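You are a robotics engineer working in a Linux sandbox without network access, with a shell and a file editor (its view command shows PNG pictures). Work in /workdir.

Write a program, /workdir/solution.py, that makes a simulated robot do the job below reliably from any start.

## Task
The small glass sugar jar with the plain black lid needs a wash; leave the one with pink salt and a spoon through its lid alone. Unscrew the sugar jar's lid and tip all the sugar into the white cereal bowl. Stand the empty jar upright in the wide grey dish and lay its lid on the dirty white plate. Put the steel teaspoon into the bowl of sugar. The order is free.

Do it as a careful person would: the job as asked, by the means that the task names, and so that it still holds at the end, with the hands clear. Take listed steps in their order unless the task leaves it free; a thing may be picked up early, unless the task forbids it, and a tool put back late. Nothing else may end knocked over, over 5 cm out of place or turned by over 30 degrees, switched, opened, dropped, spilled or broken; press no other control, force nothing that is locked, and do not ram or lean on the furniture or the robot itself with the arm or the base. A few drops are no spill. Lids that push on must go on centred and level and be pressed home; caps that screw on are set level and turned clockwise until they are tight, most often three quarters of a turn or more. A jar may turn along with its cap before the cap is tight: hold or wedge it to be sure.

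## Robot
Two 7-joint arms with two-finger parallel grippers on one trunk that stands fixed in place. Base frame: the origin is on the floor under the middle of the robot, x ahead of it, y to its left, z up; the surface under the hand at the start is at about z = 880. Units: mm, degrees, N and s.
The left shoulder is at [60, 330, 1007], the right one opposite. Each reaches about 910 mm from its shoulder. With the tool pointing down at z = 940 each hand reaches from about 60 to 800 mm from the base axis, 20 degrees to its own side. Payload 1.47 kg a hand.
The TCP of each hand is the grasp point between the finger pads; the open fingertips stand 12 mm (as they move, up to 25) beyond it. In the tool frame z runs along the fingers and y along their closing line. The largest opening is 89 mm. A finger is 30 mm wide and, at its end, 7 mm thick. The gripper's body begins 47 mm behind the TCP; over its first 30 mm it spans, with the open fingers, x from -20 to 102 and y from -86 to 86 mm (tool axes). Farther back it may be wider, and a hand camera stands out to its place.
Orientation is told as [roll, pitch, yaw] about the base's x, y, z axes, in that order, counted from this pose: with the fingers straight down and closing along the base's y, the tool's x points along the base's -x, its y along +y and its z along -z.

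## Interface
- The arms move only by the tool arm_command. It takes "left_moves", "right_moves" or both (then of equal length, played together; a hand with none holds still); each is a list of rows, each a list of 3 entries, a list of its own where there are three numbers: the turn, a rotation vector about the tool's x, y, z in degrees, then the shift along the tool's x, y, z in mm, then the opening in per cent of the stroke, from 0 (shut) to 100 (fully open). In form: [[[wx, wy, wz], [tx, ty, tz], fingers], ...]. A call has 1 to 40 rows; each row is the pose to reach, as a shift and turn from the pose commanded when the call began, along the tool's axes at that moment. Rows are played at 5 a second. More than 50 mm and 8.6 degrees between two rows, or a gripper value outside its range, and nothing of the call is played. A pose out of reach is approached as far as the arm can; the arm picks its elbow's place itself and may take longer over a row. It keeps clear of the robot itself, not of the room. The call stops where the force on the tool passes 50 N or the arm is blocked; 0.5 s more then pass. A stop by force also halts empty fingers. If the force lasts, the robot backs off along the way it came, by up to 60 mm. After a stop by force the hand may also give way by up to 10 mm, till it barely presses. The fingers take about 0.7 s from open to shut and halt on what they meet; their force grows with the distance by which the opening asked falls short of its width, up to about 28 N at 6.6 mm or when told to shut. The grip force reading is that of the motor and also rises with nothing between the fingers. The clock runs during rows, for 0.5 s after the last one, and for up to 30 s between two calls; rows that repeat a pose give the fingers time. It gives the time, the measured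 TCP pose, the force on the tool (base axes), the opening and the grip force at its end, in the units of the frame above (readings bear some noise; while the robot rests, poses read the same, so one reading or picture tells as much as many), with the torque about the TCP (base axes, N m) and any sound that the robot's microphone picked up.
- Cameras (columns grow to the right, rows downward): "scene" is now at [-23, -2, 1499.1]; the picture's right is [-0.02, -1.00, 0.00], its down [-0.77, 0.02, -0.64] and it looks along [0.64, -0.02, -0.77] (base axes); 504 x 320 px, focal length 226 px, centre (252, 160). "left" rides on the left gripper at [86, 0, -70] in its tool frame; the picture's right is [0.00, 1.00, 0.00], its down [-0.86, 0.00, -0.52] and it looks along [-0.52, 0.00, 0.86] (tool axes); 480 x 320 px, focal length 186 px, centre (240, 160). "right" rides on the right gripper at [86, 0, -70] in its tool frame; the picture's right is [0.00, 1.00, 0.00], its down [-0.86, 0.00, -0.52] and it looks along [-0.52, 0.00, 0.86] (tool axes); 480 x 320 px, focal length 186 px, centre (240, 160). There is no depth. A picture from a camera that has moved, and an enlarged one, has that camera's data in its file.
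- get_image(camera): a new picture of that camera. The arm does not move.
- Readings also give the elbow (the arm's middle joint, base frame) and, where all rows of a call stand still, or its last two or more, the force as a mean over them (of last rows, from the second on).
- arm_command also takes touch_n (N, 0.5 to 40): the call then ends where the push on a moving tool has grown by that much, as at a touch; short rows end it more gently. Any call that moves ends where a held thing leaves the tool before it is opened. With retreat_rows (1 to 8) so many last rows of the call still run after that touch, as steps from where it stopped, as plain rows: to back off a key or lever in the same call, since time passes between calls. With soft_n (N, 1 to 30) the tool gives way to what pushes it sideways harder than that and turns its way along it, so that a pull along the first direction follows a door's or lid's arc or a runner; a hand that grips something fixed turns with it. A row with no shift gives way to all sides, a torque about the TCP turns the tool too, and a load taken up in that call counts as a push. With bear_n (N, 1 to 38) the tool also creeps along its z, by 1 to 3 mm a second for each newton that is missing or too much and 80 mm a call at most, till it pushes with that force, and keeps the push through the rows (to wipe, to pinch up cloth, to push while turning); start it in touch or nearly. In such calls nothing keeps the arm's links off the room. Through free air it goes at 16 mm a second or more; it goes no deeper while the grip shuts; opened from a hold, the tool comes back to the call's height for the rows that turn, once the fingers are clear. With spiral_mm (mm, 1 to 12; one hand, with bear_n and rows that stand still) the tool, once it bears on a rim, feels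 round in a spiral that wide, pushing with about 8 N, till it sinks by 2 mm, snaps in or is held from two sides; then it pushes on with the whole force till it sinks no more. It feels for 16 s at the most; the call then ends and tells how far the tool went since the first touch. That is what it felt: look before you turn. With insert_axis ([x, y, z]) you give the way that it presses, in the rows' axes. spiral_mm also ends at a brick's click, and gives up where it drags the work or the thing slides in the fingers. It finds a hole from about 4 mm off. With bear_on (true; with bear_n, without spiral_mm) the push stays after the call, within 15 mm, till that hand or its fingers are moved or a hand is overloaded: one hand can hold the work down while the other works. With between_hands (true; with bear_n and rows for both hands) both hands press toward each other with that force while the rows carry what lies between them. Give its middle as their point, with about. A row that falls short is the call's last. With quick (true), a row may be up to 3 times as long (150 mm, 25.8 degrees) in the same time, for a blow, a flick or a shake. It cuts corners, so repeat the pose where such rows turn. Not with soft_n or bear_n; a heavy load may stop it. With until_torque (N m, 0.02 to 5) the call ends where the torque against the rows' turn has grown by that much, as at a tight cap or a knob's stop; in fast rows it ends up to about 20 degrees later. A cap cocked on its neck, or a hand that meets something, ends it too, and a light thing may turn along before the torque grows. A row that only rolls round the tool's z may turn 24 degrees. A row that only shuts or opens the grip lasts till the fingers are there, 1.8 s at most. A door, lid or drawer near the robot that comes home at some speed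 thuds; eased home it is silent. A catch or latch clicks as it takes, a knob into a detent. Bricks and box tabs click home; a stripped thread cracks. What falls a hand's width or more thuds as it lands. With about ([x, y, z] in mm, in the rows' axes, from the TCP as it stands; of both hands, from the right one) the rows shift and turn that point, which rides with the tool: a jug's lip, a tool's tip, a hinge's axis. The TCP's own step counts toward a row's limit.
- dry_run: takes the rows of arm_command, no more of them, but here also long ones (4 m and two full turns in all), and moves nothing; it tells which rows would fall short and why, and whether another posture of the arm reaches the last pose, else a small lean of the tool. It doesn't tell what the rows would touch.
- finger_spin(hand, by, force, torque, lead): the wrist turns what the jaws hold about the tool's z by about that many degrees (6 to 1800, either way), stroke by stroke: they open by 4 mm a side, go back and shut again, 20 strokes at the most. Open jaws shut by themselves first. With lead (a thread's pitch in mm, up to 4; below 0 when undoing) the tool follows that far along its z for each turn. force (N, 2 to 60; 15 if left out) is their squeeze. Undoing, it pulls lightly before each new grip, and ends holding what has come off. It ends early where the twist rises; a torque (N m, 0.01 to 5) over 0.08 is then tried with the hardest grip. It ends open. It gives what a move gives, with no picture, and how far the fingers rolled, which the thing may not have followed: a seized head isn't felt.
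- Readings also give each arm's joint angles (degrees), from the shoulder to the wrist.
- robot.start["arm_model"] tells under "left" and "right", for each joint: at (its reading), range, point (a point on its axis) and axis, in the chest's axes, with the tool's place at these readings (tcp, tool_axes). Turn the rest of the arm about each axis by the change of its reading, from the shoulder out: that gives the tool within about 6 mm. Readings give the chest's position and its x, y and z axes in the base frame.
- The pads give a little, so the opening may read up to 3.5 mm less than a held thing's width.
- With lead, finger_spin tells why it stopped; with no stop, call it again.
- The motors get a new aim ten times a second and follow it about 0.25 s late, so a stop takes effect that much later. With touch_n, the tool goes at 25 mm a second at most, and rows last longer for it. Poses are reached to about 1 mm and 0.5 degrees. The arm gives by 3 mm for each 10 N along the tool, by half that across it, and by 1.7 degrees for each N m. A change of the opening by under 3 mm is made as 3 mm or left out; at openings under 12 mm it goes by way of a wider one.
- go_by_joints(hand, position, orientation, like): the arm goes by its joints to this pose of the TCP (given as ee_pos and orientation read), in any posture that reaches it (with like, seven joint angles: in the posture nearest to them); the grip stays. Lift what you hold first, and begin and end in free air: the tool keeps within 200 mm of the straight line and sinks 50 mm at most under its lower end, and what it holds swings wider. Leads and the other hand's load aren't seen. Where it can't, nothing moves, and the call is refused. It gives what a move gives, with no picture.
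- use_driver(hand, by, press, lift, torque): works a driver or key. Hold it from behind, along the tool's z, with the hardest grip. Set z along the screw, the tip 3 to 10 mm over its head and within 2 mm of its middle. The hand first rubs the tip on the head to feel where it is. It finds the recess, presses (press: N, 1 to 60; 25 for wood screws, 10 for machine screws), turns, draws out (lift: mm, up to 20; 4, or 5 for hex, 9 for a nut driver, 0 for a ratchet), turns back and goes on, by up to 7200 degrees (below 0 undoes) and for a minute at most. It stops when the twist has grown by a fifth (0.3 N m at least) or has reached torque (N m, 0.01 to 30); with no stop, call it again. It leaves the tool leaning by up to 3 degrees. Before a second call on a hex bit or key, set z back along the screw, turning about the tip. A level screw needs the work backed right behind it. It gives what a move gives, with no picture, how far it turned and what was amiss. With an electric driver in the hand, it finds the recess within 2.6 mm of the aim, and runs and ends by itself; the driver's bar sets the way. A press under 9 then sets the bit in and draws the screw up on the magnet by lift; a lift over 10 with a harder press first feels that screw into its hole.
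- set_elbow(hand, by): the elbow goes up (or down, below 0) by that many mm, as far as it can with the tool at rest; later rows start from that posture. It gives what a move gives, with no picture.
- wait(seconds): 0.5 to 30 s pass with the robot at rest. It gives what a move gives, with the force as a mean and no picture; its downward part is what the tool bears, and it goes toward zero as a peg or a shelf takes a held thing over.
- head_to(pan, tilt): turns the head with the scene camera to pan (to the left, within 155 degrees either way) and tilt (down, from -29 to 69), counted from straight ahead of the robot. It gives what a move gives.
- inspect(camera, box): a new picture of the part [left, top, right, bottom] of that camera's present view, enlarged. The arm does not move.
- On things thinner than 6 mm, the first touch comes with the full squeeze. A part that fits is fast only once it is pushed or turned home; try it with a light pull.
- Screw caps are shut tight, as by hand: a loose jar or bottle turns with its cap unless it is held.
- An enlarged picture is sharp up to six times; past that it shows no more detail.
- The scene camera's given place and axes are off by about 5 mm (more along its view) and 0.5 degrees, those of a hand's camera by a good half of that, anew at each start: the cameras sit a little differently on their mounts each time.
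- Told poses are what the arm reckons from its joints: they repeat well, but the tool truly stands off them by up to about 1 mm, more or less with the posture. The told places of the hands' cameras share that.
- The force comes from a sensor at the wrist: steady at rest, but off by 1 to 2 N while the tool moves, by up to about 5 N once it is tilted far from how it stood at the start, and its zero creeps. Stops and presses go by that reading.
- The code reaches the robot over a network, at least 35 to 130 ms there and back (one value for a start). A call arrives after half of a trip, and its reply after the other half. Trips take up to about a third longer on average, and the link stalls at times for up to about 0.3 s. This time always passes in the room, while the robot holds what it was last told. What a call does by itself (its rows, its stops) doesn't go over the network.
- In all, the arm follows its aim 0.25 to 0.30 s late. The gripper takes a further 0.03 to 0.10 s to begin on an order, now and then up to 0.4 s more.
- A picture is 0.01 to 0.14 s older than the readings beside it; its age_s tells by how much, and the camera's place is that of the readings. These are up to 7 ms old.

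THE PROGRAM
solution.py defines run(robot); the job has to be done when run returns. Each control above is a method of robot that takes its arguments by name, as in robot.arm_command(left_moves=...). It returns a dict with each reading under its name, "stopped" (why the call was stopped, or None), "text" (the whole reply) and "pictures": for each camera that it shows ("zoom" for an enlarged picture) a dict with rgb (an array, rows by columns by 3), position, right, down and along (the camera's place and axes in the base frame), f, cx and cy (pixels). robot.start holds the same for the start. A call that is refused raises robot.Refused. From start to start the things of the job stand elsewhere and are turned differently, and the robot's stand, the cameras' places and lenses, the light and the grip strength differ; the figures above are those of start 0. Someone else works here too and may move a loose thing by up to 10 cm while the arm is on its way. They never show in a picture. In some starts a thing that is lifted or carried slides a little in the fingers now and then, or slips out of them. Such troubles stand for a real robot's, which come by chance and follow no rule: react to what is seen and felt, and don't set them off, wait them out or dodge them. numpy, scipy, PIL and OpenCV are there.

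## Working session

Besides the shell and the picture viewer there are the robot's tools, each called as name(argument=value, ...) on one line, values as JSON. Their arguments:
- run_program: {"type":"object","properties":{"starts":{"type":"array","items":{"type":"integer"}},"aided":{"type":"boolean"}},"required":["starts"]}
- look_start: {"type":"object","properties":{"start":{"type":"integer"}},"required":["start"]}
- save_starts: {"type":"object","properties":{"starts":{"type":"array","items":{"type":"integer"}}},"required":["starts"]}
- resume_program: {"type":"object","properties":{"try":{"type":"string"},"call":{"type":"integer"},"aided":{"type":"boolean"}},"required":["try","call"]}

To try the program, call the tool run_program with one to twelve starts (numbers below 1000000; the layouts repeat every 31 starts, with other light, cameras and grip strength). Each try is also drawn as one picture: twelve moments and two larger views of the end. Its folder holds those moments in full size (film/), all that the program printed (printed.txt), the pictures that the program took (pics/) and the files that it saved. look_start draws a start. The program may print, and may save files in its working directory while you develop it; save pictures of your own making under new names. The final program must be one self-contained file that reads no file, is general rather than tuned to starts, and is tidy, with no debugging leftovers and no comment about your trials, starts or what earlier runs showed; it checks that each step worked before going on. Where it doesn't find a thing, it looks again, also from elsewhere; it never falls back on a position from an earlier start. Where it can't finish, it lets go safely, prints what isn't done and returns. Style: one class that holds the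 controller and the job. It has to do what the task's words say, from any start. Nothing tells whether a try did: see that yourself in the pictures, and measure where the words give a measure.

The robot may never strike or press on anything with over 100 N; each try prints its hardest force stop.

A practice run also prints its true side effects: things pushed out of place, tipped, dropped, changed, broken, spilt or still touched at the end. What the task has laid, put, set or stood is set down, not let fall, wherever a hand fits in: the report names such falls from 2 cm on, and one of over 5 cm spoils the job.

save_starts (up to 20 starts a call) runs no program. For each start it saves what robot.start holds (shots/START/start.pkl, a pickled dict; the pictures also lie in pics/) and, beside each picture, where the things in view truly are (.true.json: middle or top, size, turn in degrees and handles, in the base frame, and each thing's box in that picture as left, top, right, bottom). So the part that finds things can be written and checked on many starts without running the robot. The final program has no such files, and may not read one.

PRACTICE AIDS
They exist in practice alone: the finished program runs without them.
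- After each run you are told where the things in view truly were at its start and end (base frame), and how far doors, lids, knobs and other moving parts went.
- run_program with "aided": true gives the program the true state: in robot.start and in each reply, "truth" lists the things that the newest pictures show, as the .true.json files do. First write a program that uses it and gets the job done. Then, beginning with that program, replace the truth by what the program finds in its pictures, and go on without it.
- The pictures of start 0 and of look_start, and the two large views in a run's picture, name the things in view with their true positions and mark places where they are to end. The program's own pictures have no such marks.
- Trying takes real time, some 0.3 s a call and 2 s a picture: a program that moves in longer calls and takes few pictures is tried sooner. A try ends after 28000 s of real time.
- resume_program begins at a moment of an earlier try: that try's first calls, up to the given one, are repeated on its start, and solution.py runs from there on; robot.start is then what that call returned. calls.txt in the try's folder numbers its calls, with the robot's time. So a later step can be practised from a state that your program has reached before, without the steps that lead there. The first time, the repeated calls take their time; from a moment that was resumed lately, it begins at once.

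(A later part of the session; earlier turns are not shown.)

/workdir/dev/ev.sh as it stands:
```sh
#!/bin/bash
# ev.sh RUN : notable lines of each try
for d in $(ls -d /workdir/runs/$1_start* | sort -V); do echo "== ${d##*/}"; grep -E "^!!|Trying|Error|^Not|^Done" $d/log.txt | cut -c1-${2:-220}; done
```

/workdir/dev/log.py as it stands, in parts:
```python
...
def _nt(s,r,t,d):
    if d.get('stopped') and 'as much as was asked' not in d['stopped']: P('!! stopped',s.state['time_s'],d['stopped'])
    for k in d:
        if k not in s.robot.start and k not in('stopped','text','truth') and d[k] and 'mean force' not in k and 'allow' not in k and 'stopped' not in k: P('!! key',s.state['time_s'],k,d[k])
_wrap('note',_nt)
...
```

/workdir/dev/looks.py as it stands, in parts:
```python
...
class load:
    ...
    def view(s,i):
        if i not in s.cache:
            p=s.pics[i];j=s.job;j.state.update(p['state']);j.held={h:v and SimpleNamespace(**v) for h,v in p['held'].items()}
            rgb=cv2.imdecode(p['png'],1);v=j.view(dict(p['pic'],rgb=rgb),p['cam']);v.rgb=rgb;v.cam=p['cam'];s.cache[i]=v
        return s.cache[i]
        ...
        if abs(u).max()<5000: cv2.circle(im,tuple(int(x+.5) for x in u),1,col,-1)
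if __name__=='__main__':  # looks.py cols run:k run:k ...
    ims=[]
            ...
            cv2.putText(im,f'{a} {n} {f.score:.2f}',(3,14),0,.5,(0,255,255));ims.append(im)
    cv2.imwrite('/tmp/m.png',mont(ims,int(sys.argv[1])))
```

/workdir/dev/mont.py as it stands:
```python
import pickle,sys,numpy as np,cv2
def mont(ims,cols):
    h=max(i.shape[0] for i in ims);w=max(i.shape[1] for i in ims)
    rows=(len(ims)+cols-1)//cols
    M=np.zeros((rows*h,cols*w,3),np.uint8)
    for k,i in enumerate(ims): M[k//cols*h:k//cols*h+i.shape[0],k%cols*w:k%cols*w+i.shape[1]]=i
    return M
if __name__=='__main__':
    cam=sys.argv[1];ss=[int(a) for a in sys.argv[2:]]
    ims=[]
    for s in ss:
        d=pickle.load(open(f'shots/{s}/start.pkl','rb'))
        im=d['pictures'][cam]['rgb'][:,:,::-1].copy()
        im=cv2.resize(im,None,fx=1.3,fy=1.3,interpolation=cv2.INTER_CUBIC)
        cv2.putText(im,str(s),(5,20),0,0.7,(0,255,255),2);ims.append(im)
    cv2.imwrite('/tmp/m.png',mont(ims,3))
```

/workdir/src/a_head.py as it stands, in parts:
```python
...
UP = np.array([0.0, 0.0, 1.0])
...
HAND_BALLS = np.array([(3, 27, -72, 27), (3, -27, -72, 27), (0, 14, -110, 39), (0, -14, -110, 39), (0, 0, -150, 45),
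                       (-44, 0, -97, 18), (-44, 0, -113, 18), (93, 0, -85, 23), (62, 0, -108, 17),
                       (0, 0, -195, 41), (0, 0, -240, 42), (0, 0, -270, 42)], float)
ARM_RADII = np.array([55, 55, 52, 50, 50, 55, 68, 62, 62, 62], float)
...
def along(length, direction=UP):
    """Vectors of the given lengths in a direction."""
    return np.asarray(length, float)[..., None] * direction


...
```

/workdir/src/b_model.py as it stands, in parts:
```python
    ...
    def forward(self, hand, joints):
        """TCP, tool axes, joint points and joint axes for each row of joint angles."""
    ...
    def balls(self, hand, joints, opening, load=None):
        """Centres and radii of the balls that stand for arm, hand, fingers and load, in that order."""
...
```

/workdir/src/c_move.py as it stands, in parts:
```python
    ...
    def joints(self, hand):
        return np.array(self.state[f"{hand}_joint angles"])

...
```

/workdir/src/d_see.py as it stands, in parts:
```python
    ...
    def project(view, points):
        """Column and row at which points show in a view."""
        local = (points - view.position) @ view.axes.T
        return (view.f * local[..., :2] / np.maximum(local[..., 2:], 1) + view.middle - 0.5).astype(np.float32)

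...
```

```bash
cd /workdir && dev/ev.sh 016 190
```

```text
== 016_start0
!! poor jar err [-62.6, 78.4] 0 score 0.12 shown 0.02 8 unscrew
!! swing failed left [-19.0, -3.8, -11.5, 96.7, 31.8, 98.8, -22.0] [-67.2, -15.0, 0.0, 92.0, 66.0, 128.0, -95.0] 
!! poor jar err [-4.6, 7.3] 0 score 0.42 shown 1.00 11 hold_jar/close_in
!! poor jar err [-3.0, 7.0] 0 score 0.44 shown 0.99 12 hold_jar/close_in
!! poor jar err [-7.8, -122.0] 0 score 0.39 shown 0.61 13 hold_jar/close_in
!! poor bowl err [-2.9, 15.8] 0 score 0.50 shown 0.80 14 pour/approach
!! poor jar err [-5.7, -1.4] 0 score 0.43 shown 2.51 20 survey
!! poor spoon err [0.6, -1.1] -1.0 score 0.39 shown 0.89 24 fetch_spoon/close_in
!! poor spoon err [-0.1, 1.9] -1.0 score 0.29 shown 0.68 25 fetch_spoon/close_in
!! swing failed right [-14.4, 1.2, -7.9, 81.0, 33.9, 123.4, -76.6] [-68.8, -15.0, 0.0, 92.0, 66.0, 128.0, -95.0] 
!! poor jar err [-6.7, 33.6] 0 score 0.40 shown 1.99 30 survey
Done 245.1
== 016_start3
!! poor jar err [-84.8, -96.2] 0 score 0.07 shown 0.01 12 unscrew
!! poor jar err [-4.4, 1.1] 0 score 0.46 shown 1.40 14 hold_jar/approach
!! poor jar err [-4.3, 1.4] 0 score 0.44 shown 1.00 15 hold_jar/close_in
!! poor jar err [-3.9, 1.5] 0 score 0.45 shown 1.00 16 hold_jar/close_in
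!! poor jar err [48.7, -116.5] 0 score 0.43 shown 0.63 17 hold_jar/close_in
!! poor bowl err [-2.0, 7.9] 0 score 0.43 shown 0.50 18 pour/approach
!! poor jar err [-13.9, 15.2] 0 score 0.52 shown 2.00 24 survey
!! poor spoon err [6.5, -1.7] 178.0 score 0.28 shown 0.74 28 fetch_spoon/close_in
!! poor spoon err [12.9, -0.9] 178.0 score 0.28 shown 0.49 29 fetch_spoon/close_in
!! poor jar err [-12.3, 13.8] 0 score 0.52 shown 2.71 34 survey
Done 290.7
== 016_start6
!! poor jar err [-11.4, -1.7] 0 score 0.41 shown 0.73 7 unscrew/hold_jar/close_in
!! poor jar err [-56.1, -80.8] 0 score 0.07 shown 0.01 8 unscrew
!! swing failed left [-3.2, -1.5, -14.5, 97.6, 26.9, 93.6, 13.4] [-59.3, -15.0, 0.0, 92.0, 66.0, 128.0, -95.0] 
!! poor jar err [-8.0, 3.6] 0 score 0.47 shown 1.00 11 hold_jar/close_in
!! poor jar err [-8.3, 3.3] 0 score 0.43 shown 0.96 12 hold_jar/close_in
!! poor jar err [104.2, -54.0] 0 score 0.37 shown 0.63 13 hold_jar/close_in
!! poor spoon err [-1.8, 1.6] -0.0 score 0.38 shown 0.69 25 fetch_spoon/close_in
Done 235.7
== 016_start7
!! stopped 61.1 stopped in row 1 (right hand): the arm was blocked (forearm on something outside); the commanded pose is now the measured one
!! key 61.1 stops so far 1
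!! key 63.2 stops so far 1
!! key 64.8 stops so far 1
!! key 66.3 stops so far 1
!! key 67.2 stops so far 1
!! key 68.7 stops so far 1
!! poor jar err [37.2, -20.8] 0 score 0.07 shown 0.03 8 unscrew
!! key 69.6 stops so far 1
!! key 70.6 stops so far 1
!! key 72.2 stops so far 1
!! key 75.0 stops so far 1
!! key 75.8 stops so far 1
!! key 76.7 stops so far 1
!! key 77.7 stops so far 1
!! key 79.3 stops so far 1
!! key 81.1 stops so far 1
!! key 84.0 stops so far 1
!! key 84.8 stops so far 1
!! key 85.6 stops so far 1
!! key 86.6 stops so far 1
!! key 88.3 stops so far 1
!! key 90.0 stops so far 1
!! key 92.9 stops so far 1
!! key 93.7 stops so far 1
!! key 94.5 stops so far 1
!! key 95.4 stops so far 1
!! key 96.2 stops so far 1
!! key 97.4 stops so far 1
!! key 99.6 stops so far 1
!! key 104.5 stops so far 1
!! key 106.7 stops so far 1
!! key 108.9 stops so far 1
!! key 110.0 stops so far 1
!! key 112.0 stops so far 1
!! key 113.5 stops so far 1
!! key 115.2 stops so far 1
!! key 116.2 stops so far 1
!! key 118.3 stops so far 1
!! key 125.8 stops so far 1
!! key 126.7 stops so far 1
!! key 128.3 stops so far 1
!! key 129.3 stops so far 1
!! poor jar err [88.1, 80.9] 0 score 0.41 shown 1.92 10 hold_jar/approach
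!! key 130.8 stops so far 1
!! poor jar err [82.6, 73.6] 0 score 0.53 shown 1.00 11 hold_jar/close_in
!! key 132.2 stops so far 1
!! poor jar err [79.4, 58.7] 0 score 0.49 shown 1.00 12 hold_jar/close_in
!! key 133.5 stops so far 1
!! poor jar err [73.9, 47.5] 0 score 0.49 shown 0.61 13 hold_jar/close_in
!! key 134.4 stops so far 1
!! key 136.2 stops so far 1
!! key 137.3 stops so far 1
!! key 142.5 stops so far 1
!! poor bowl err [-7.0, 5.8] 0 score 0.27 shown 0.50 14 pour/approach
!! key 147.3 stops so far 1
!! key 154.9 stops so far 1
!! key 157.2 stops so far 1
!! key 163.8 stops so far 1
!! key 167.6 stops so far 1
!! key 173.4 stops so far 1
!! key 175.3 stops so far 1
!! key 177.3 stops so far 1
!! key 178.5 stops so far 1
!! key 180.5 stops so far 1
!! key 181.4 stops so far 1
!! key 183.0 stops so far 1
!! key 184.6 stops so far 1
!! key 186.2 stops so far 1
!! key 187.8 stops so far 1
!! key 189.5 stops so far 1
!! key 190.5 stops so far 1
!! key 200.6 stops so far 1
!! key 207.0 stops so far 1
!! key 208.4 stops so far 1
!! key 209.8 stops so far 1
!! key 211.4 stops so far 1
!! key 212.3 stops so far 1
!! poor spoon err [4.9, -3.2] 3.9 score 0.47 shown 3.00 23 fetch_spoon/approach
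!! key 215.4 stops so far 1
!! key 216.4 stops so far 1
!! poor spoon err [7.5, 4.9] 4.0 score 0.26 shown 0.98 24 fetch_spoon/close_in
!! key 218.0 stops so far 1
!! MOVED spoon [708.0, -35.0, 887.0] [622.0, -53.0, 887.0] 18 t 218.0 hand dist before [751, 76] after [751, 41] ['run', 'fetch_spoon', 'close_in', 'g', 'move']
!! poor spoon err [86.8, -102.0] 21.0 score 0.19 shown 0.74 25 fetch_spoon/close_in
Trying again: the spoon was moved.
!! key 219.4 stops so far 1
!! key 220.8 stops so far 1
!! key 222.2 stops so far 1
!! key 223.1 stops so far 1
!! key 224.5 stops so far 1
!! key 225.9 stops so far 1
!! key 227.3 stops so far 1
!! key 228.4 stops so far 1
!! key 231.7 stops so far 1
!! key 232.5 stops so far 1
!! key 238.7 stops so far 1
!! key 241.2 stops so far 1
!! key 242.7 stops so far 1
!! key 244.4 stops so far 1
!! key 247.0 stops so far 1
!! key 248.1 stops so far 1
!! poor spoon err [1.7, 1.8] -3.0 score 0.36 shown 0.90 33 fetch_spoon/close_in
!! key 249.7 stops so far 1
!! poor spoon err [-0.6, 2.1] -3.0 score 0.35 shown 0.67 34 fetch_spoon/close_in
!! key 251.1 stops so far 1
!! key 253.2 stops so far 1
!! key 254.0 stops so far 1
!! key 255.3 stops so far 1
!! key 256.5 stops so far 1
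!! key 262.6 stops so far 1
!! key 264.4 stops so far 1
!! key 266.1 stops so far 1
!! key 267.3 stops so far 1
!! key 269.1 stops so far 1
!! key 270.0 stops so far 1
!! key 271.5 stops so far 1
!! key 273.2 stops so far 1
!! key 274.7 stops so far 1
!! key 275.7 stops so far 1
Done 275.7
== 016_start8
!! poor jar err [-5.9, 4.7] 0 score 0.46 shown 0.74 11 unscrew/hold_jar/close_in
!! poor jar err [-85.7, 80.9] 0 score 0.28 shown 0.01 12 unscrew
!! poor jar err [-26.2, 101.8] 0 score 0.47 shown 1.46 14 hold_jar/approach
!! poor jar err [-6.3, 3.7] 0 score 0.45 shown 1.00 15 hold_jar/close_in
!! poor jar err [54.9, -86.1] 0 score 0.46 shown 0.62 17 hold_jar/close_in
!! poor bowl err [-2.2, 11.7] 0 score 0.47 shown 0.59 18 pour/approach
!! poor jar err [-8.2, -0.4] 0 score 0.41 shown 2.14 24 survey
!! poor spoon err [0.6, 2.8] -2.0 score 0.43 shown 2.76 27 fetch_spoon/approach
!! poor spoon err [4.7, 2.6] -2.0 score 0.40 shown 0.92 28 fetch_spoon/close_in
!! poor spoon err [4.9, 3.2] 4.0 score 0.31 shown 0.70 29 fetch_spoon/close_in
!! swing failed right [4.6, -1.7, -10.9, 99.6, 52.6, 84.1, 19.3] [-71.3, -15.0, 0.0, 92.0, 66.0, 128.0, -95.0] 
!! poor jar err [-12.2, 45.3] 0 score 0.40 shown 1.14 34 survey
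Done 273.1
== 016_start9
!! poor jar err [-10.8, 6.9] 0 score 0.45 shown 0.75 11 unscrew/hold_jar/close_in
!! poor jar err [-78.5, 77.3] 0 score 0.22 shown 0.00 12 unscrew
!! poor jar err [-10.9, 4.6] 0 score 0.44 shown 1.50 14 hold_jar/approach
!! poor jar err [-11.1, 4.1] 0 score 0.43 shown 1.00 15 hold_jar/close_in
!! poor jar err [-10.7, 3.6] 0 score 0.42 shown 1.00 16 hold_jar/close_in
!! poor jar err [75.2, -112.1] 0 score 0.42 shown 0.62 17 hold_jar/close_in
!! poor bowl err [-4.6, 11.4] 0 score 0.45 shown 0.44 18 pour/approach
!! poor jar err [-25.3, 18.9] 0 score 0.36 shown 1.26 24 survey
!! poor spoon err [-3.2, -2.1] 0.0 score 0.35 shown 2.76 27 fetch_spoon/approach
!! poor spoon err [-0.3, -0.6] -180.0 score 0.38 shown 0.69 28 fetch_spoon/close_in
!! poor spoon err [-2.7, -3.8] -180.0 score 0.29 shown 0.46 29 fetch_spoon/close_in
!! poor jar err [50.8, 29.8] 0 score 0.34 shown 1.15 34 survey
Done 262.6
== 016_start10
!! poor jar err [11.9, 1.7] 0 score 0.10 shown 0.03 8 unscrew
!! poor jar err [-6.7, 0.4] 0 score 0.45 shown 1.00 11 hold_jar/close_in
!! poor jar err [-7.2, -0.8] 0 score 0.45 shown 1.00 12 hold_jar/close_in
!! poor jar err [54.9, 106.5] 0 score 0.39 shown 0.64 13 hold_jar/close_in
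!! poor bowl err [-4.3, 9.3] 0 score 0.46 shown 0.73 14 pour/approach
!! poor spoon err [2.2, -3.4] -1.9 score 0.47 shown 2.66 23 fetch_spoon/approach
!! poor spoon err [1.9, -4.8] -2.0 score 0.46 shown 0.87 24 fetch_spoon/close_in
!! poor spoon err [1.8, -4.6] -2.0 score 0.36 shown 0.68 25 fetch_spoon/close_in
Done 234.9
== 016_start11
!! swing failed right [25.5, 1.1, 56.4, 129.0, -69.6, 99.5, 133.5] [40.5, 0.9, 41.3, 128.9, -69.4, 99.3, 133.2] 
!! poor jar err [-59.2, 66.0] 0 score 0.04 shown 0.02 8 unscrew
!! poor jar err [-12.3, 6.6] 0 score 0.57 shown 1.12 10 hold_jar/approach
!! poor jar err [-11.0, 2.7] 0 score 0.47 shown 1.00 11 hold_jar/close_in
!! poor jar err [-9.7, 3.5] 0 score 0.47 shown 1.00 12 hold_jar/close_in
!! poor jar err [112.8, 97.0] 0 score 0.36 shown 0.61 13 hold_jar/close_in
!! dry run refused right 139.6 ['row 4, 5 (row 4: the arm would meet the other arm; short by 25.0 mm and 4.0 degrees; another posture of the arm reaches the last pose)']
!! poor bowl err [0.9, 15.8] 0 score 0.38 shown 0.60 14 pour/approach
!! poor dish err [-5.5, 15.1] 0 score 0.56 shown 1.29 16 stand_jar/approach
!! poor jar err [-22.6, 8.7] 0 score 0.58 shown 2.29 20 survey
!! poor spoon err [1.9, -2.4] 2.5 score 0.46 shown 2.70 23 fetch_spoon/approach
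!! poor spoon err [0.6, 0.0] 3.0 score 0.33 shown 0.90 24 fetch_spoon/close_in
!! poor spoon err [0.7, 5.5] 3.0 score 0.25 shown 0.67 25 fetch_spoon/close_in
!! poor jar err [-20.9, 11.6] 0 score 0.52 shown 2.10 30 survey
Done 250.1
== 016_start14
!! poor jar err [6.1, -0.6] 0 score 0.19 shown 0.02 8 unscrew
!! swing failed left [15.0, 1.2, -31.4, 97.7, 24.7, 89.8, -15.1] [-61.2, -15.0, 0.0, 92.0, 66.0, 128.0, -95.0] 
!! poor jar err [-5.1, 110.9] 0 score 0.50 shown 1.59 10 hold_jar/approach
!! poor jar err [-10.6, 4.1] 0 score 0.45 shown 1.00 11 hold_jar/close_in
!! poor jar err [65.7, -91.5] 0 score 0.43 shown 0.99 12 hold_jar/close_in
!! poor jar err [51.1, -73.5] 0 score 0.47 shown 0.62 13 hold_jar/close_in
!! poor bowl err [6.0, 10.5] 0 score 0.46 shown 0.66 14 pour/approach
!! poor dish err [16.4, 57.0] 0 score 0.41 shown 0.67 16 stand_jar/approach
!! poor jar err [-3.4, -2.1] 0 score 0.43 shown 2.76 20 survey
!! poor spoon err [1.7, -2.6] 3.0 score 0.34 shown 2.42 23 fetch_spoon/approach
!! poor spoon err [0.7, -4.1] 3.0 score 0.35 shown 0.71 24 fetch_spoon/close_in
!! poor spoon err [0.0, -5.6] 177.0 score 0.26 shown 0.46 25 fetch_spoon/close_in
!! stopped 222.5 stopped in row 5 (right hand): the held thing left the tool; the commanded pose is now the measured one
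Trying again: the spoon slipped out of the right hand.
!! poor jar err [-7.7, 41.1] 0 score 0.52 shown 2.35 29 survey
!! poor spoon err [2.1, -3.0] 1.0 score 0.46 shown 0.69 34 fetch_spoon/close_in
!! poor dish err [4.3, 11.5] 0 score 0.65 shown 2.02 37 survey
!! poor jar err [-8.0, 41.2] 0 score 0.51 shown 2.35 39 survey
Done 277.4
== 016_start15
!! poor jar err [-71.3, -95.8] 0 score 0.06 shown 0.02 8 unscrew
!! poor jar err [-5.4, 3.7] 0 score 0.46 shown 1.54 10 hold_jar/approach
!! poor jar err [-5.0, 4.0] 0 score 0.44 shown 1.00 11 hold_jar/close_in
!! poor jar err [-4.7, 4.0] 0 score 0.45 shown 0.99 12 hold_jar/close_in
!! poor jar err [53.2, 97.4] 0 score 0.41 shown 0.64 13 hold_jar/close_in
!! poor bowl err [-27.5, 11.3] 0 score 0.48 shown 0.28 14 pour/approach
!! poor dish err [-0.3, 1.8] 0 score 0.47 shown 0.68 16 stand_jar/approach
!! poor jar err [-15.5, 10.9] 0 score 0.47 shown 3.00 20 survey
!! poor spoon err [9.0, 0.3] -179.0 score 0.26 shown 0.76 24 fetch_spoon/close_in
!! poor spoon err [12.6, -1.9] -179.0 score 0.25 shown 0.48 25 fetch_spoon/close_in
!! swing failed right [-13.6, -0.6, -15.1, 95.5, 19.6, 81.5, -26.5] [-82.3, -15.0, 0.0, 92.0, 66.0, 128.0, -95.0] 
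!! poor jar err [-18.2, 16.2] 0 score 0.42 shown 2.65 30 survey
Done 246.9
== 016_start20
!! poor jar err [-27.3, -72.2] 0 score 0.06 shown 1.00 5 unscrew/hold_jar/close_in
!! poor jar err [3.5, 0.5] 0 score 0.08 shown 0.96 6 unscrew/hold_jar/close_in
!! poor jar err [5.8, -2.1] 0 score 0.03 shown 0.60 7 unscrew/hold_jar/close_in
!! stopped 95.3 stopped in row 3 (right hand): the arm was blocked; the commanded pose is now the measured one
!! key 95.3 stops so far 1
Trying again: the right hand fell short: stopped in row 3 (right hand): the arm was blocked; the commanded pose is now the measured one.
!! key 96.3 stops so far 1
!! key 97.6 stops so far 1
!! key 98.8 stops so far 1
!! key 99.8 stops so far 1
!! key 101.9 stops so far 1
!! key 103.3 stops so far 1
!! key 105.0 stops so far 1
!! key 106.7 stops so far 1
!! key 109.0 stops so far 1
!! key 110.5 stops so far 1
!! key 111.7 stops so far 1
!! key 115.7 stops so far 1
!! key 117.4 stops so far 1
!! key 120.1 stops so far 1
!! key 121.8 stops so far 1
!! key 123.2 stops so far 1
!! key 124.6 stops so far 1
!! key 126.2 stops so far 1
!! key 127.9 stops so far 1
!! key 129.1 stops so far 1
!! key 131.1 stops so far 1
!! key 132.6 stops so far 1
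!! stopped 134.2 stopped in row 3 (right hand): the arm was blocked (forearm on something outside); the commanded pose is now the measured one
!! key 134.2 hardest press of base, trunk or arm so far 34 N
!! key 134.2 stops so far 2
Trying again: the right hand fell short: stopped in row 3 (right hand): the arm was blocked (forearm on something outside); the commanded pose is now the measured one.
!! key 135.1 hardest press of base, trunk or arm so far 34 N
!! key 135.1 stops so far 2
!! key 136.4 hardest press of base, trunk or arm so far 34 N
!! key 136.4 stops so far 2
!! key 137.7 hardest press of base, trunk or arm so far 34 N
!! key 137.7 stops so far 2
!! key 138.6 hardest press of base, trunk or arm so far 34 N
!! key 138.6 stops so far 2
!! key 141.0 hardest press of base, trunk or arm so far 34 N
!! key 141.0 stops so far 2
!! key 142.7 hardest press of base, trunk or arm so far 34 N
!! key 142.7 stops so far 2
!! key 144.3 hardest press of base, trunk or arm so far 34 N
!! key 144.3 stops so far 2
!! key 145.8 hardest press of base, trunk or arm so far 34 N
!! key 145.8 stops so far 2
!! key 147.4 hardest press of base, trunk or arm so far 34 N
!! key 147.4 stops so far 2
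!! key 148.9 hardest press of base, trunk or arm so far 34 N
!! key 148.9 stops so far 2
!! key 150.0 hardest press of base, trunk or arm so far 34 N
!! key 150.0 stops so far 2
!! key 154.5 hardest press of base, trunk or arm so far 34 N
!! key 154.5 stops so far 2
!! key 155.3 hardest press of base, trunk or arm so far 34 N
!! key 155.3 stops so far 2
!! key 157.8 hardest press of base, trunk or arm so far 34 N
!! key 157.8 stops so far 2
!! key 159.4 hardest press of base, trunk or arm so far 34 N
!! key 159.4 stops so far 2
!! key 160.9 hardest press of base, trunk or arm so far 34 N
!! key 160.9 stops so far 2
!! key 162.6 hardest press of base, trunk or arm so far 34 N
!! key 162.6 stops so far 2
!! key 164.3 hardest press of base, trunk or arm so far 34 N
!! key 164.3 stops so far 2
!! key 165.8 hardest press of base, trunk or arm so far 34 N
!! key 165.8 stops so far 2
!! key 166.8 hardest press of base, trunk or arm so far 34 N
!! key 166.8 stops so far 2
!! key 168.6 hardest press of base, trunk or arm so far 34 N
!! key 168.6 stops so far 2
!! key 170.2 hardest press of base, trunk or arm so far 34 N
!! key 170.2 stops so far 2
!! stopped 171.9 stopped in row 3 (right hand): the arm was blocked (forearm on something outside); the commanded pose is now the measured one
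!! key 171.9 hardest press of base, trunk or arm so far 34 N
!! key 171.9 stops so far 3
Trying again: the right hand fell short: stopped in row 3 (right hand): the arm was blocked (forearm on something outside); the commanded pose is now the measured one.
!! key 172.8 hardest press of base, trunk or arm so far 34 N
!! key 172.8 stops so far 3
!! key 174.1 hardest press of base, trunk or arm so far 34 N
!! key 174.1 stops so far 3
!! key 175.4 hardest press of base, trunk or arm so far 34 N
!! key 175.4 stops so far 3
!! key 176.3 hardest press of base, trunk or arm so far 34 N
!! key 176.3 stops so far 3
!! key 178.5 hardest press of base, trunk or arm so far 34 N
!! key 178.5 stops so far 3
!! key 180.1 hardest press of base, trunk or arm so far 34 N
!! key 180.1 stops so far 3
!! key 181.5 hardest press of base, trunk or arm so far 34 N
!! key 181.5 stops so far 3
!! key 183.1 hardest press of base, trunk or arm so far 34 N
!! key 183.1 stops so far 3
!! key 184.7 hardest press of base, trunk or arm so far 34 N
!! key 184.7 stops so far 3
!! key 186.4 hardest press of base, trunk or arm so far 34 N
!! key 186.4 stops so far 3
!! key 187.6 hardest press of base, trunk or arm so far 34 N
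!! key 187.6 stops so far 3
!! key 191.9 hardest press of base, trunk or arm so far 34 N
!! key 191.9 stops so far 3
!! key 192.8 hardest press of base, trunk or arm so far 34 N
!! key 192.8 stops so far 3
!! key 194.6 hardest press of base, trunk or arm so far 34 N
!! key 194.6 stops so far 3
!! key 196.2 hardest press of base, trunk or arm so far 34 N
!! key 196.2 stops so far 3
!! key 197.2 hardest press of base, trunk or arm so far 34 N
!! key 197.2 stops so far 3
!! key 199.3 hardest press of base, trunk or arm so far 34 N
!! key 199.3 stops so far 3
!! key 200.8 hardest press of base, trunk or arm so far 34 N
!! key 200.8 stops so far 3
!! key 202.2 hardest press of base, trunk or arm so far 34 N
!! key 202.2 stops so far 3
!! poor jar err [-1.9, 2.5] 0 score 0.44 shown 0.74 32 unscrew/hold_jar/close_in
!! key 203.3 hardest press of base, trunk or arm so far 34 N
!! key 203.3 stops so far 3
!! key 205.2 hardest press of base, trunk or arm so far 34 N
!! key 205.2 stops so far 3
!! key 207.6 hardest press of base, trunk or arm so far 34 N
!! key 207.6 stops so far 3
!! key 210.2 hardest press of base, trunk or arm so far 34 N
!! key 210.2 stops so far 3
!! key 212.0 hardest press of base, trunk or arm so far 34 N
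!! key 212.0 stops so far 3
!! key 213.8 hardest press of base, trunk or arm so far 34 N
!! key 213.8 stops so far 3
!! key 215.3 hardest press of base, trunk or arm so far 34 N
!! key 215.3 stops so far 3
!! poor jar err [41.1, -14.9] 0 score 0.08 shown 0.01 33 unscrew
!! key 216.4 hardest press of base, trunk or arm so far 34 N
!! key 216.4 stops so far 3
!! key 217.5 hardest press of base, trunk or arm so far 34 N
!! key 217.5 stops so far 3
!! key 219.3 hardest press of base, trunk or arm so far 34 N
!! key 219.3 stops so far 3
!! key 222.4 hardest press of base, trunk or arm so far 34 N
!! key 222.4 stops so far 3
!! key 223.3 hardest press of base, trunk or arm so far 34 N
!! key 223.3 stops so far 3
!! key 224.2 hardest press of base, trunk or arm so far 34 N
!! key 224.2 stops so far 3
!! key 225.1 hardest press of base, trunk or arm so far 34 N
!! key 225.1 stops so far 3
!! key 226.2 hardest press of base, trunk or arm so far 34 N
!! key 226.2 stops so far 3
!! key 227.9 hardest press of base, trunk or arm so far 34 N
!! key 227.9 stops so far 3
!! key 229.5 hardest press of base, trunk or arm so far 34 N
!! key 229.5 stops so far 3
!! key 232.6 hardest press of base, trunk or arm so far 34 N
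!! key 232.6 stops so far 3
!! key 233.5 hardest press of base, trunk or arm so far 34 N
!! key 233.5 stops so far 3
!! key 234.9 hardest press of base, trunk or arm so far 34 N
!! key 234.9 stops so far 3
!! key 235.8 hardest press of base, trunk or arm so far 34 N
!! key 235.8 stops so far 3
!! key 236.7 hardest press of base, trunk or arm so far 34 N
!! key 236.7 stops so far 3
!! key 238.0 hardest press of base, trunk or arm so far 34 N
!! key 238.0 stops so far 3
!! key 242.8 hardest press of base, trunk or arm so far 34 N
!! key 242.8 stops so far 3
!! key 245.3 hardest press of base, trunk or arm so far 34 N
!! key 245.3 stops so far 3
!! key 247.2 hardest press of base, trunk or arm so far 34 N
!! key 247.2 stops so far 3
!! key 248.3 hardest press of base, trunk or arm so far 34 N
!! key 248.3 stops so far 3
!! key 250.2 hardest press of base, trunk or arm so far 34 N
!! key 250.2 stops so far 3
!! key 252.0 hardest press of base, trunk or arm so far 34 N
!! key 252.0 stops so far 3
!! key 253.7 hardest press of base, trunk or arm so far 34 N
!! key 253.7 stops so far 3
!! key 255.6 hardest press of base, trunk or arm so far 34 N
!! key 255.6 stops so far 3
!! key 257.4 hardest press of base, trunk or arm so far 34 N
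!! key 257.4 stops so far 3
!! key 258.4 hardest press of base, trunk or arm so far 34 N
!! key 258.4 stops so far 3
!! key 260.6 hardest press of base, trunk or arm so far 34 N
!! key 260.6 stops so far 3
!! key 268.1 hardest press of base, trunk or arm so far 34 N
!! key 268.1 stops so far 3
!! key 269.0 hardest press of base, trunk or arm so far 34 N
!! key 269.0 stops so far 3
!! key 270.8 hardest press of base, trunk or arm so far 34 N
!! key 270.8 stops so far 3
!! key 271.8 hardest press of base, trunk or arm so far 34 N
!! key 271.8 stops so far 3
!! poor jar err [-4.8, -3.0] 0 score 0.40 shown 2.54 35 hold_jar/approach
!! key 273.6 hardest press of base, trunk or arm so far 34 N
!! key 273.6 stops so far 3
!! poor jar err [-4.9, -5.3] 0 score 0.39 shown 1.00 36 hold_jar/close_in
!! key 275.1 hardest press of base, trunk or arm so far 34 N
!! key 275.1 stops so far 3
!! poor jar err [-4.8, -5.4] 0 score 0.44 shown 1.00 37 hold_jar/close_in
!! key 276.6 hardest press of base, trunk or arm so far 34 N
!! key 276.6 stops so far 3
!! poor jar err [4.4, 109.4] 0 score 0.39 shown 0.63 38 hold_jar/close_in
!! key 277.7 hardest press of base, trunk or arm so far 34 N
!! key 277.7 stops so far 3
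!! key 279.3 hardest press of base, trunk or arm so far 34 N
!! key 279.3 stops so far 3
!! key 280.6 hardest press of base, trunk or arm so far 34 N
!! key 280.6 stops so far 3
!! key 285.3 hardest press of base, trunk or arm so far 34 N
!! key 285.3 stops so far 3
!! key 289.4 hardest press of base, trunk or arm so far 34 N
!! key 289.4 stops so far 3
!! key 297.2 hardest press of base, trunk or arm so far 34 N
!! key 297.2 stops so far 3
!! key 299.5 hardest press of base, trunk or arm so far 34 N
!! key 299.5 stops so far 3
!! key 306.0 hardest press of base, trunk or arm so far 34 N
!! key 306.0 stops so far 3
!! key 313.6 hardest press of base, trunk or arm so far 34 N
!! key 313.6 stops so far 3
!! poor dish err [4.9, -13.3] 0 score 0.48 shown 1.57 41 stand_jar/approach
!! key 315.6 hardest press of base, trunk or arm so far 34 N
!! key 315.6 stops so far 3
!! key 317.8 hardest press of base, trunk or arm so far 34 N
!! key 317.8 stops so far 3
!! key 319.1 hardest press of base, trunk or arm so far 34 N
!! key 319.1 stops so far 3
!! key 321.2 hardest press of base, trunk or arm so far 34 N
!! key 321.2 stops so far 3
!! key 322.1 hardest press of base, trunk or arm so far 34 N
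!! key 322.1 stops so far 3
!! key 324.0 hardest press of base, trunk or arm so far 34 N
!! key 324.0 stops so far 3
!! key 325.1 hardest press of base, trunk or arm so far 34 N
!! key 325.1 stops so far 3
!! key 334.3 hardest press of base, trunk or arm so far 34 N
!! key 334.3 stops so far 3
!! key 340.0 hardest press of base, trunk or arm so far 34 N
!! key 340.0 stops so far 3
!! key 341.6 hardest press of base, trunk or arm so far 34 N
!! key 341.6 stops so far 3
!! key 343.3 hardest press of base, trunk or arm so far 34 N
!! key 343.3 stops so far 3
!! key 344.3 hardest press of base, trunk or arm so far 34 N
!! key 344.3 stops so far 3
!! key 347.7 hardest press of base, trunk or arm so far 34 N
!! key 347.7 stops so far 3
!! key 348.8 hardest press of base, trunk or arm so far 34 N
!! key 348.8 stops so far 3
!! poor spoon err [1.6, -0.9] -5.0 score 0.34 shown 0.88 49 fetch_spoon/close_in
!! key 350.5 hardest press of base, trunk or arm so far 34 N
!! key 350.5 stops so far 3
!! poor spoon err [-5.8, 2.7] 1.0 score 0.23 shown 0.68 50 fetch_spoon/close_in
!! key 352.1 hardest press of base, trunk or arm so far 34 N
!! key 352.1 stops so far 3
!! key 354.2 hardest press of base, trunk or arm so far 34 N
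!! key 354.2 stops so far 3
!! key 355.1 hardest press of base, trunk or arm so far 34 N
!! key 355.1 stops so far 3
!! key 356.4 hardest press of base, trunk or arm so far 34 N
!! key 356.4 stops so far 3
!! key 357.5 hardest press of base, trunk or arm so far 34 N
!! key 357.5 stops so far 3
!! key 362.4 hardest press of base, trunk or arm so far 34 N
!! key 362.4 stops so far 3
!! poor bowl err [-6.0, -2.1] 0 score 0.45 shown 1.24 51 dip_spoon/approach
!! key 364.5 hardest press of base, trunk or arm so far 34 N
!! key 364.5 stops so far 3
!! key 366.1 hardest press of base, trunk or arm so far 34 N
!! key 366.1 stops so far 3
!! key 367.2 hardest press of base, trunk or arm so far 34 N
!! key 367.2 stops so far 3
!! key 369.2 hardest press of base, trunk or arm so far 34 N
!! key 369.2 stops so far 3
!! key 370.1 hardest press of base, trunk or arm so far 34 N
!! key 370.1 stops so far 3
!! key 372.4 hardest press of base, trunk or arm so far 34 N
!! key 372.4 stops so far 3
!! key 373.9 hardest press of base, trunk or arm so far 34 N
!! key 373.9 stops so far 3
!! key 375.5 hardest press of base, trunk or arm so far 34 N
!! key 375.5 stops so far 3
!! key 376.6 hardest press of base, trunk or arm so far 34 N
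!! key 376.6 stops so far 3
!! poor jar err [-11.7, 11.2] 0 score 0.50 shown 2.00 55 survey
Done 376.6
== 016_start27
!! poor jar err [-54.9, -134.0] 0 score 0.08 shown 0.02 8 unscrew
!! poor jar err [109.2, 71.5] 0 score 0.41 shown 3.00 10 hold_jar/approach
!! poor jar err [1.6, 9.4] 0 score 0.41 shown 1.00 11 hold_jar/close_in
!! poor jar err [124.0, 19.2] 0 score 0.49 shown 0.99 12 hold_jar/close_in
!! poor jar err [123.1, -77.6] 0 score 0.39 shown 0.62 13 hold_jar/close_in
!! poor bowl err [0.4, 1.7] 0 score 0.34 shown 0.73 14 pour/approach
!! poor jar err [-23.6, 5.3] 0 score 0.36 shown 3.00 20 survey
!! poor lid err [2.7, 1.3] 0 score 0.38 shown 1.59 21 survey
!! poor spoon err [1.3, 2.4] 3.0 score 0.41 shown 0.68 25 fetch_spoon/close_in
!! poor jar err [-24.6, 4.6] 0 score 0.34 shown 3.00 31 survey
Done 253.7
```

```bash
cd /workdir && sed -i "s/and 'stopped' not in k: P('!! key',s.state\['time_s'\],k,d\[k\])/and 'stopped' not in k and (k,str(d[k])) not in SEEN: SEEN.add((k,str(d[k])));P('!! key',s.state['time_s'],k,d[k])/; s/^PICS=\[\]/SEEN=set();PICS=[]/" dev/log.py && sed -i 's/grep -E "^!!|Trying|Error|^Not|^Done" $d\/log.txt/grep -E "^!!|Trying|Error|^Not|^Done" $d\/log.txt | grep -v "!! key.* so far"/' dev/ev.sh && grep -B7 -A2 "stopped 61" runs/016_start7/log.txt | cut -c1-170; grep -E "use jar|stopped" runs/016_start20/log.txt | cut -c1-150; cat > dev/t9.py <<'E'
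from looks import *
def draw(L,i,h,sc=1.6):
    v=L.view(i);p=L.pics[i];j=L.job;q=np.array(p['state'][h+'_joint angles']);c,r=j.balls(h,q,89);c=c[0]
    im=cv2.resize(v.rgb[:,:,::-1],None,fx=sc,fy=sc,interpolation=cv2.INTER_CUBIC)
    for cc,rr in list(zip(c,r))[:len(ARM_RADII)+len(HAND_BALLS)]:
        d=cc-v.position;D=np.linalg.norm(d)
        if D<rr+20 or d@v.axes[2]<50: continue
        a=np.cross(d,UP);a/=np.linalg.norm(a);b=np.cross(d/D,a);t=np.linspace(0,2*np.pi,40)[:,None]
        X=cc+rr/np.sqrt(1-(rr/D)**2)*(np.cos(t)*a+np.sin(t)*b)
        cv2.polylines(im,[np.clip((j.project(v,X)+.5)*sc,-5e3,5e3).astype(np.int32)],True,(0,0,255),1)
    _,_,P,A=j.forward(h,q)
    for k,col in((5,(255,0,0)),(3,(0,160,0))):
        u=np.clip((j.project(v,P[0,k]+along(np.array([0,100.]),A[0,k]))+.5)*sc,-5e3,5e3).astype(int);cv2.arrowedLine(im,tuple(u[0]),tuple(u[1]),col,2)
    cv2.putText(im,f'{L.name} {i} {h} {q.round().astype(int)}',(3,14),0,.5,(255,0,255));return im
if __name__=='__main__':
    ims=[]
    for r,k,cam,h in eval(sys.argv[1]):
        L=load(r);i=[i for i in L.looked[k]['ids'] if L.pics[i]['cam']==cam][0];ims.append(draw(L,i,h,1.3))
    cv2.imwrite('/tmp/m.png',mont(ims,3))
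E
cd dev; python t9.py "[('016_start20',4,'scene','right'),('016_start20',4,'left','right'),('016_start7',4,'left','right'),('016_start0',9,'scene','left'),('016_start0',23,'scene','right'),('016_start3',4,'scene','right'),('016_start15',14,'scene','right'),('016_start15',15,'left','right'),('016_start15',16,'left','right')]"
```

```text
    57.5 close_in right [532.3, 79.7, 973.6] F [-0.3, 0.7, -0.1] T [0.0, 0.05, -0.19] w 88.7 0.0 
      find 6 jar unscrew/hold_jar/close_in [552.0, 94.4, 880.0]  score 0.63 shown 0.90 off 0.5 0.0s
        true jar err [1.0, 0.4] 0 score 0.63 shown 0.90 6 unscrew/hold_jar/close_in
    58.8 close_in right [547.4, 93.1, 938.6] F [-0.2, 0.4, -0.2] T [0.01, 0.04, -0.15] w 88.7 0.1 
      find 7 jar unscrew/hold_jar/close_in [552.7, 94.5, 880.0]  score 0.54 shown 0.71 off 0.7 0.0s
        true jar err [1.7, 0.5] 0 score 0.54 shown 0.71 7 unscrew/hold_jar/close_in
    59.7 hold_jar right [547.6, 93.7, 938.4] F [-0.2, 0.4, 0.0] T [0.0, 0.07, -0.17] w 88.7 0.2 
!! stopped 61.1 stopped in row 1 (right hand): the arm was blocked (forearm on something outside); the commanded pose is now the measured one
!! key 61.1 stops so far 1
    61.1 grip right [548.5, 93.6, 940.4] F [-0.2, 0.6, -2.0] T [0.0, 0.07, -0.18] w 65.6 27.6 
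      use jar/l:2 [-141.1, 61.1] [6, 22, 34, 115, 59, 79, -132]
      use jar/r:3 [36.9, 55.8] [-25, 74, 76, 137, 5, -70, -71]
!! stopped 95.3 stopped in row 3 (right hand): the arm was blocked; the commanded pose is now the measured one
Trying again: the right hand fell short: stopped in row 3 (right hand): the arm was blocked; the commanded pose is now the measured one.
      use jar/r:7 [37.1, 48.5] [-26, 73, 76, 138, 5, -71, -71]
!! stopped 134.2 stopped in row 3 (right hand): the arm was blocked (forearm on something outside); the commanded pose is now the measured one
Trying again: the right hand fell short: stopped in row 3 (right hand): the arm was blocked (forearm on something outside); the commanded pose is now 
      use jar/r:3 [35.7, 48.6] [-25, 74, 76, 137, 5, -72, -71]
!! stopped 171.9 stopped in row 3 (right hand): the arm was blocked (forearm on something outside); the commanded pose is now the measured one
Trying again: the right hand fell short: stopped in row 3 (right hand): the arm was blocked (forearm on something outside); the commanded pose is now 
      use jar/r:6 [55.0, 68.5] [-87, -26, 112, 136, 147, 63, -141]
      use jar/r:1 [65.6, 60.9] [-26, 16, 54, 126, 115, 34, -147]
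```

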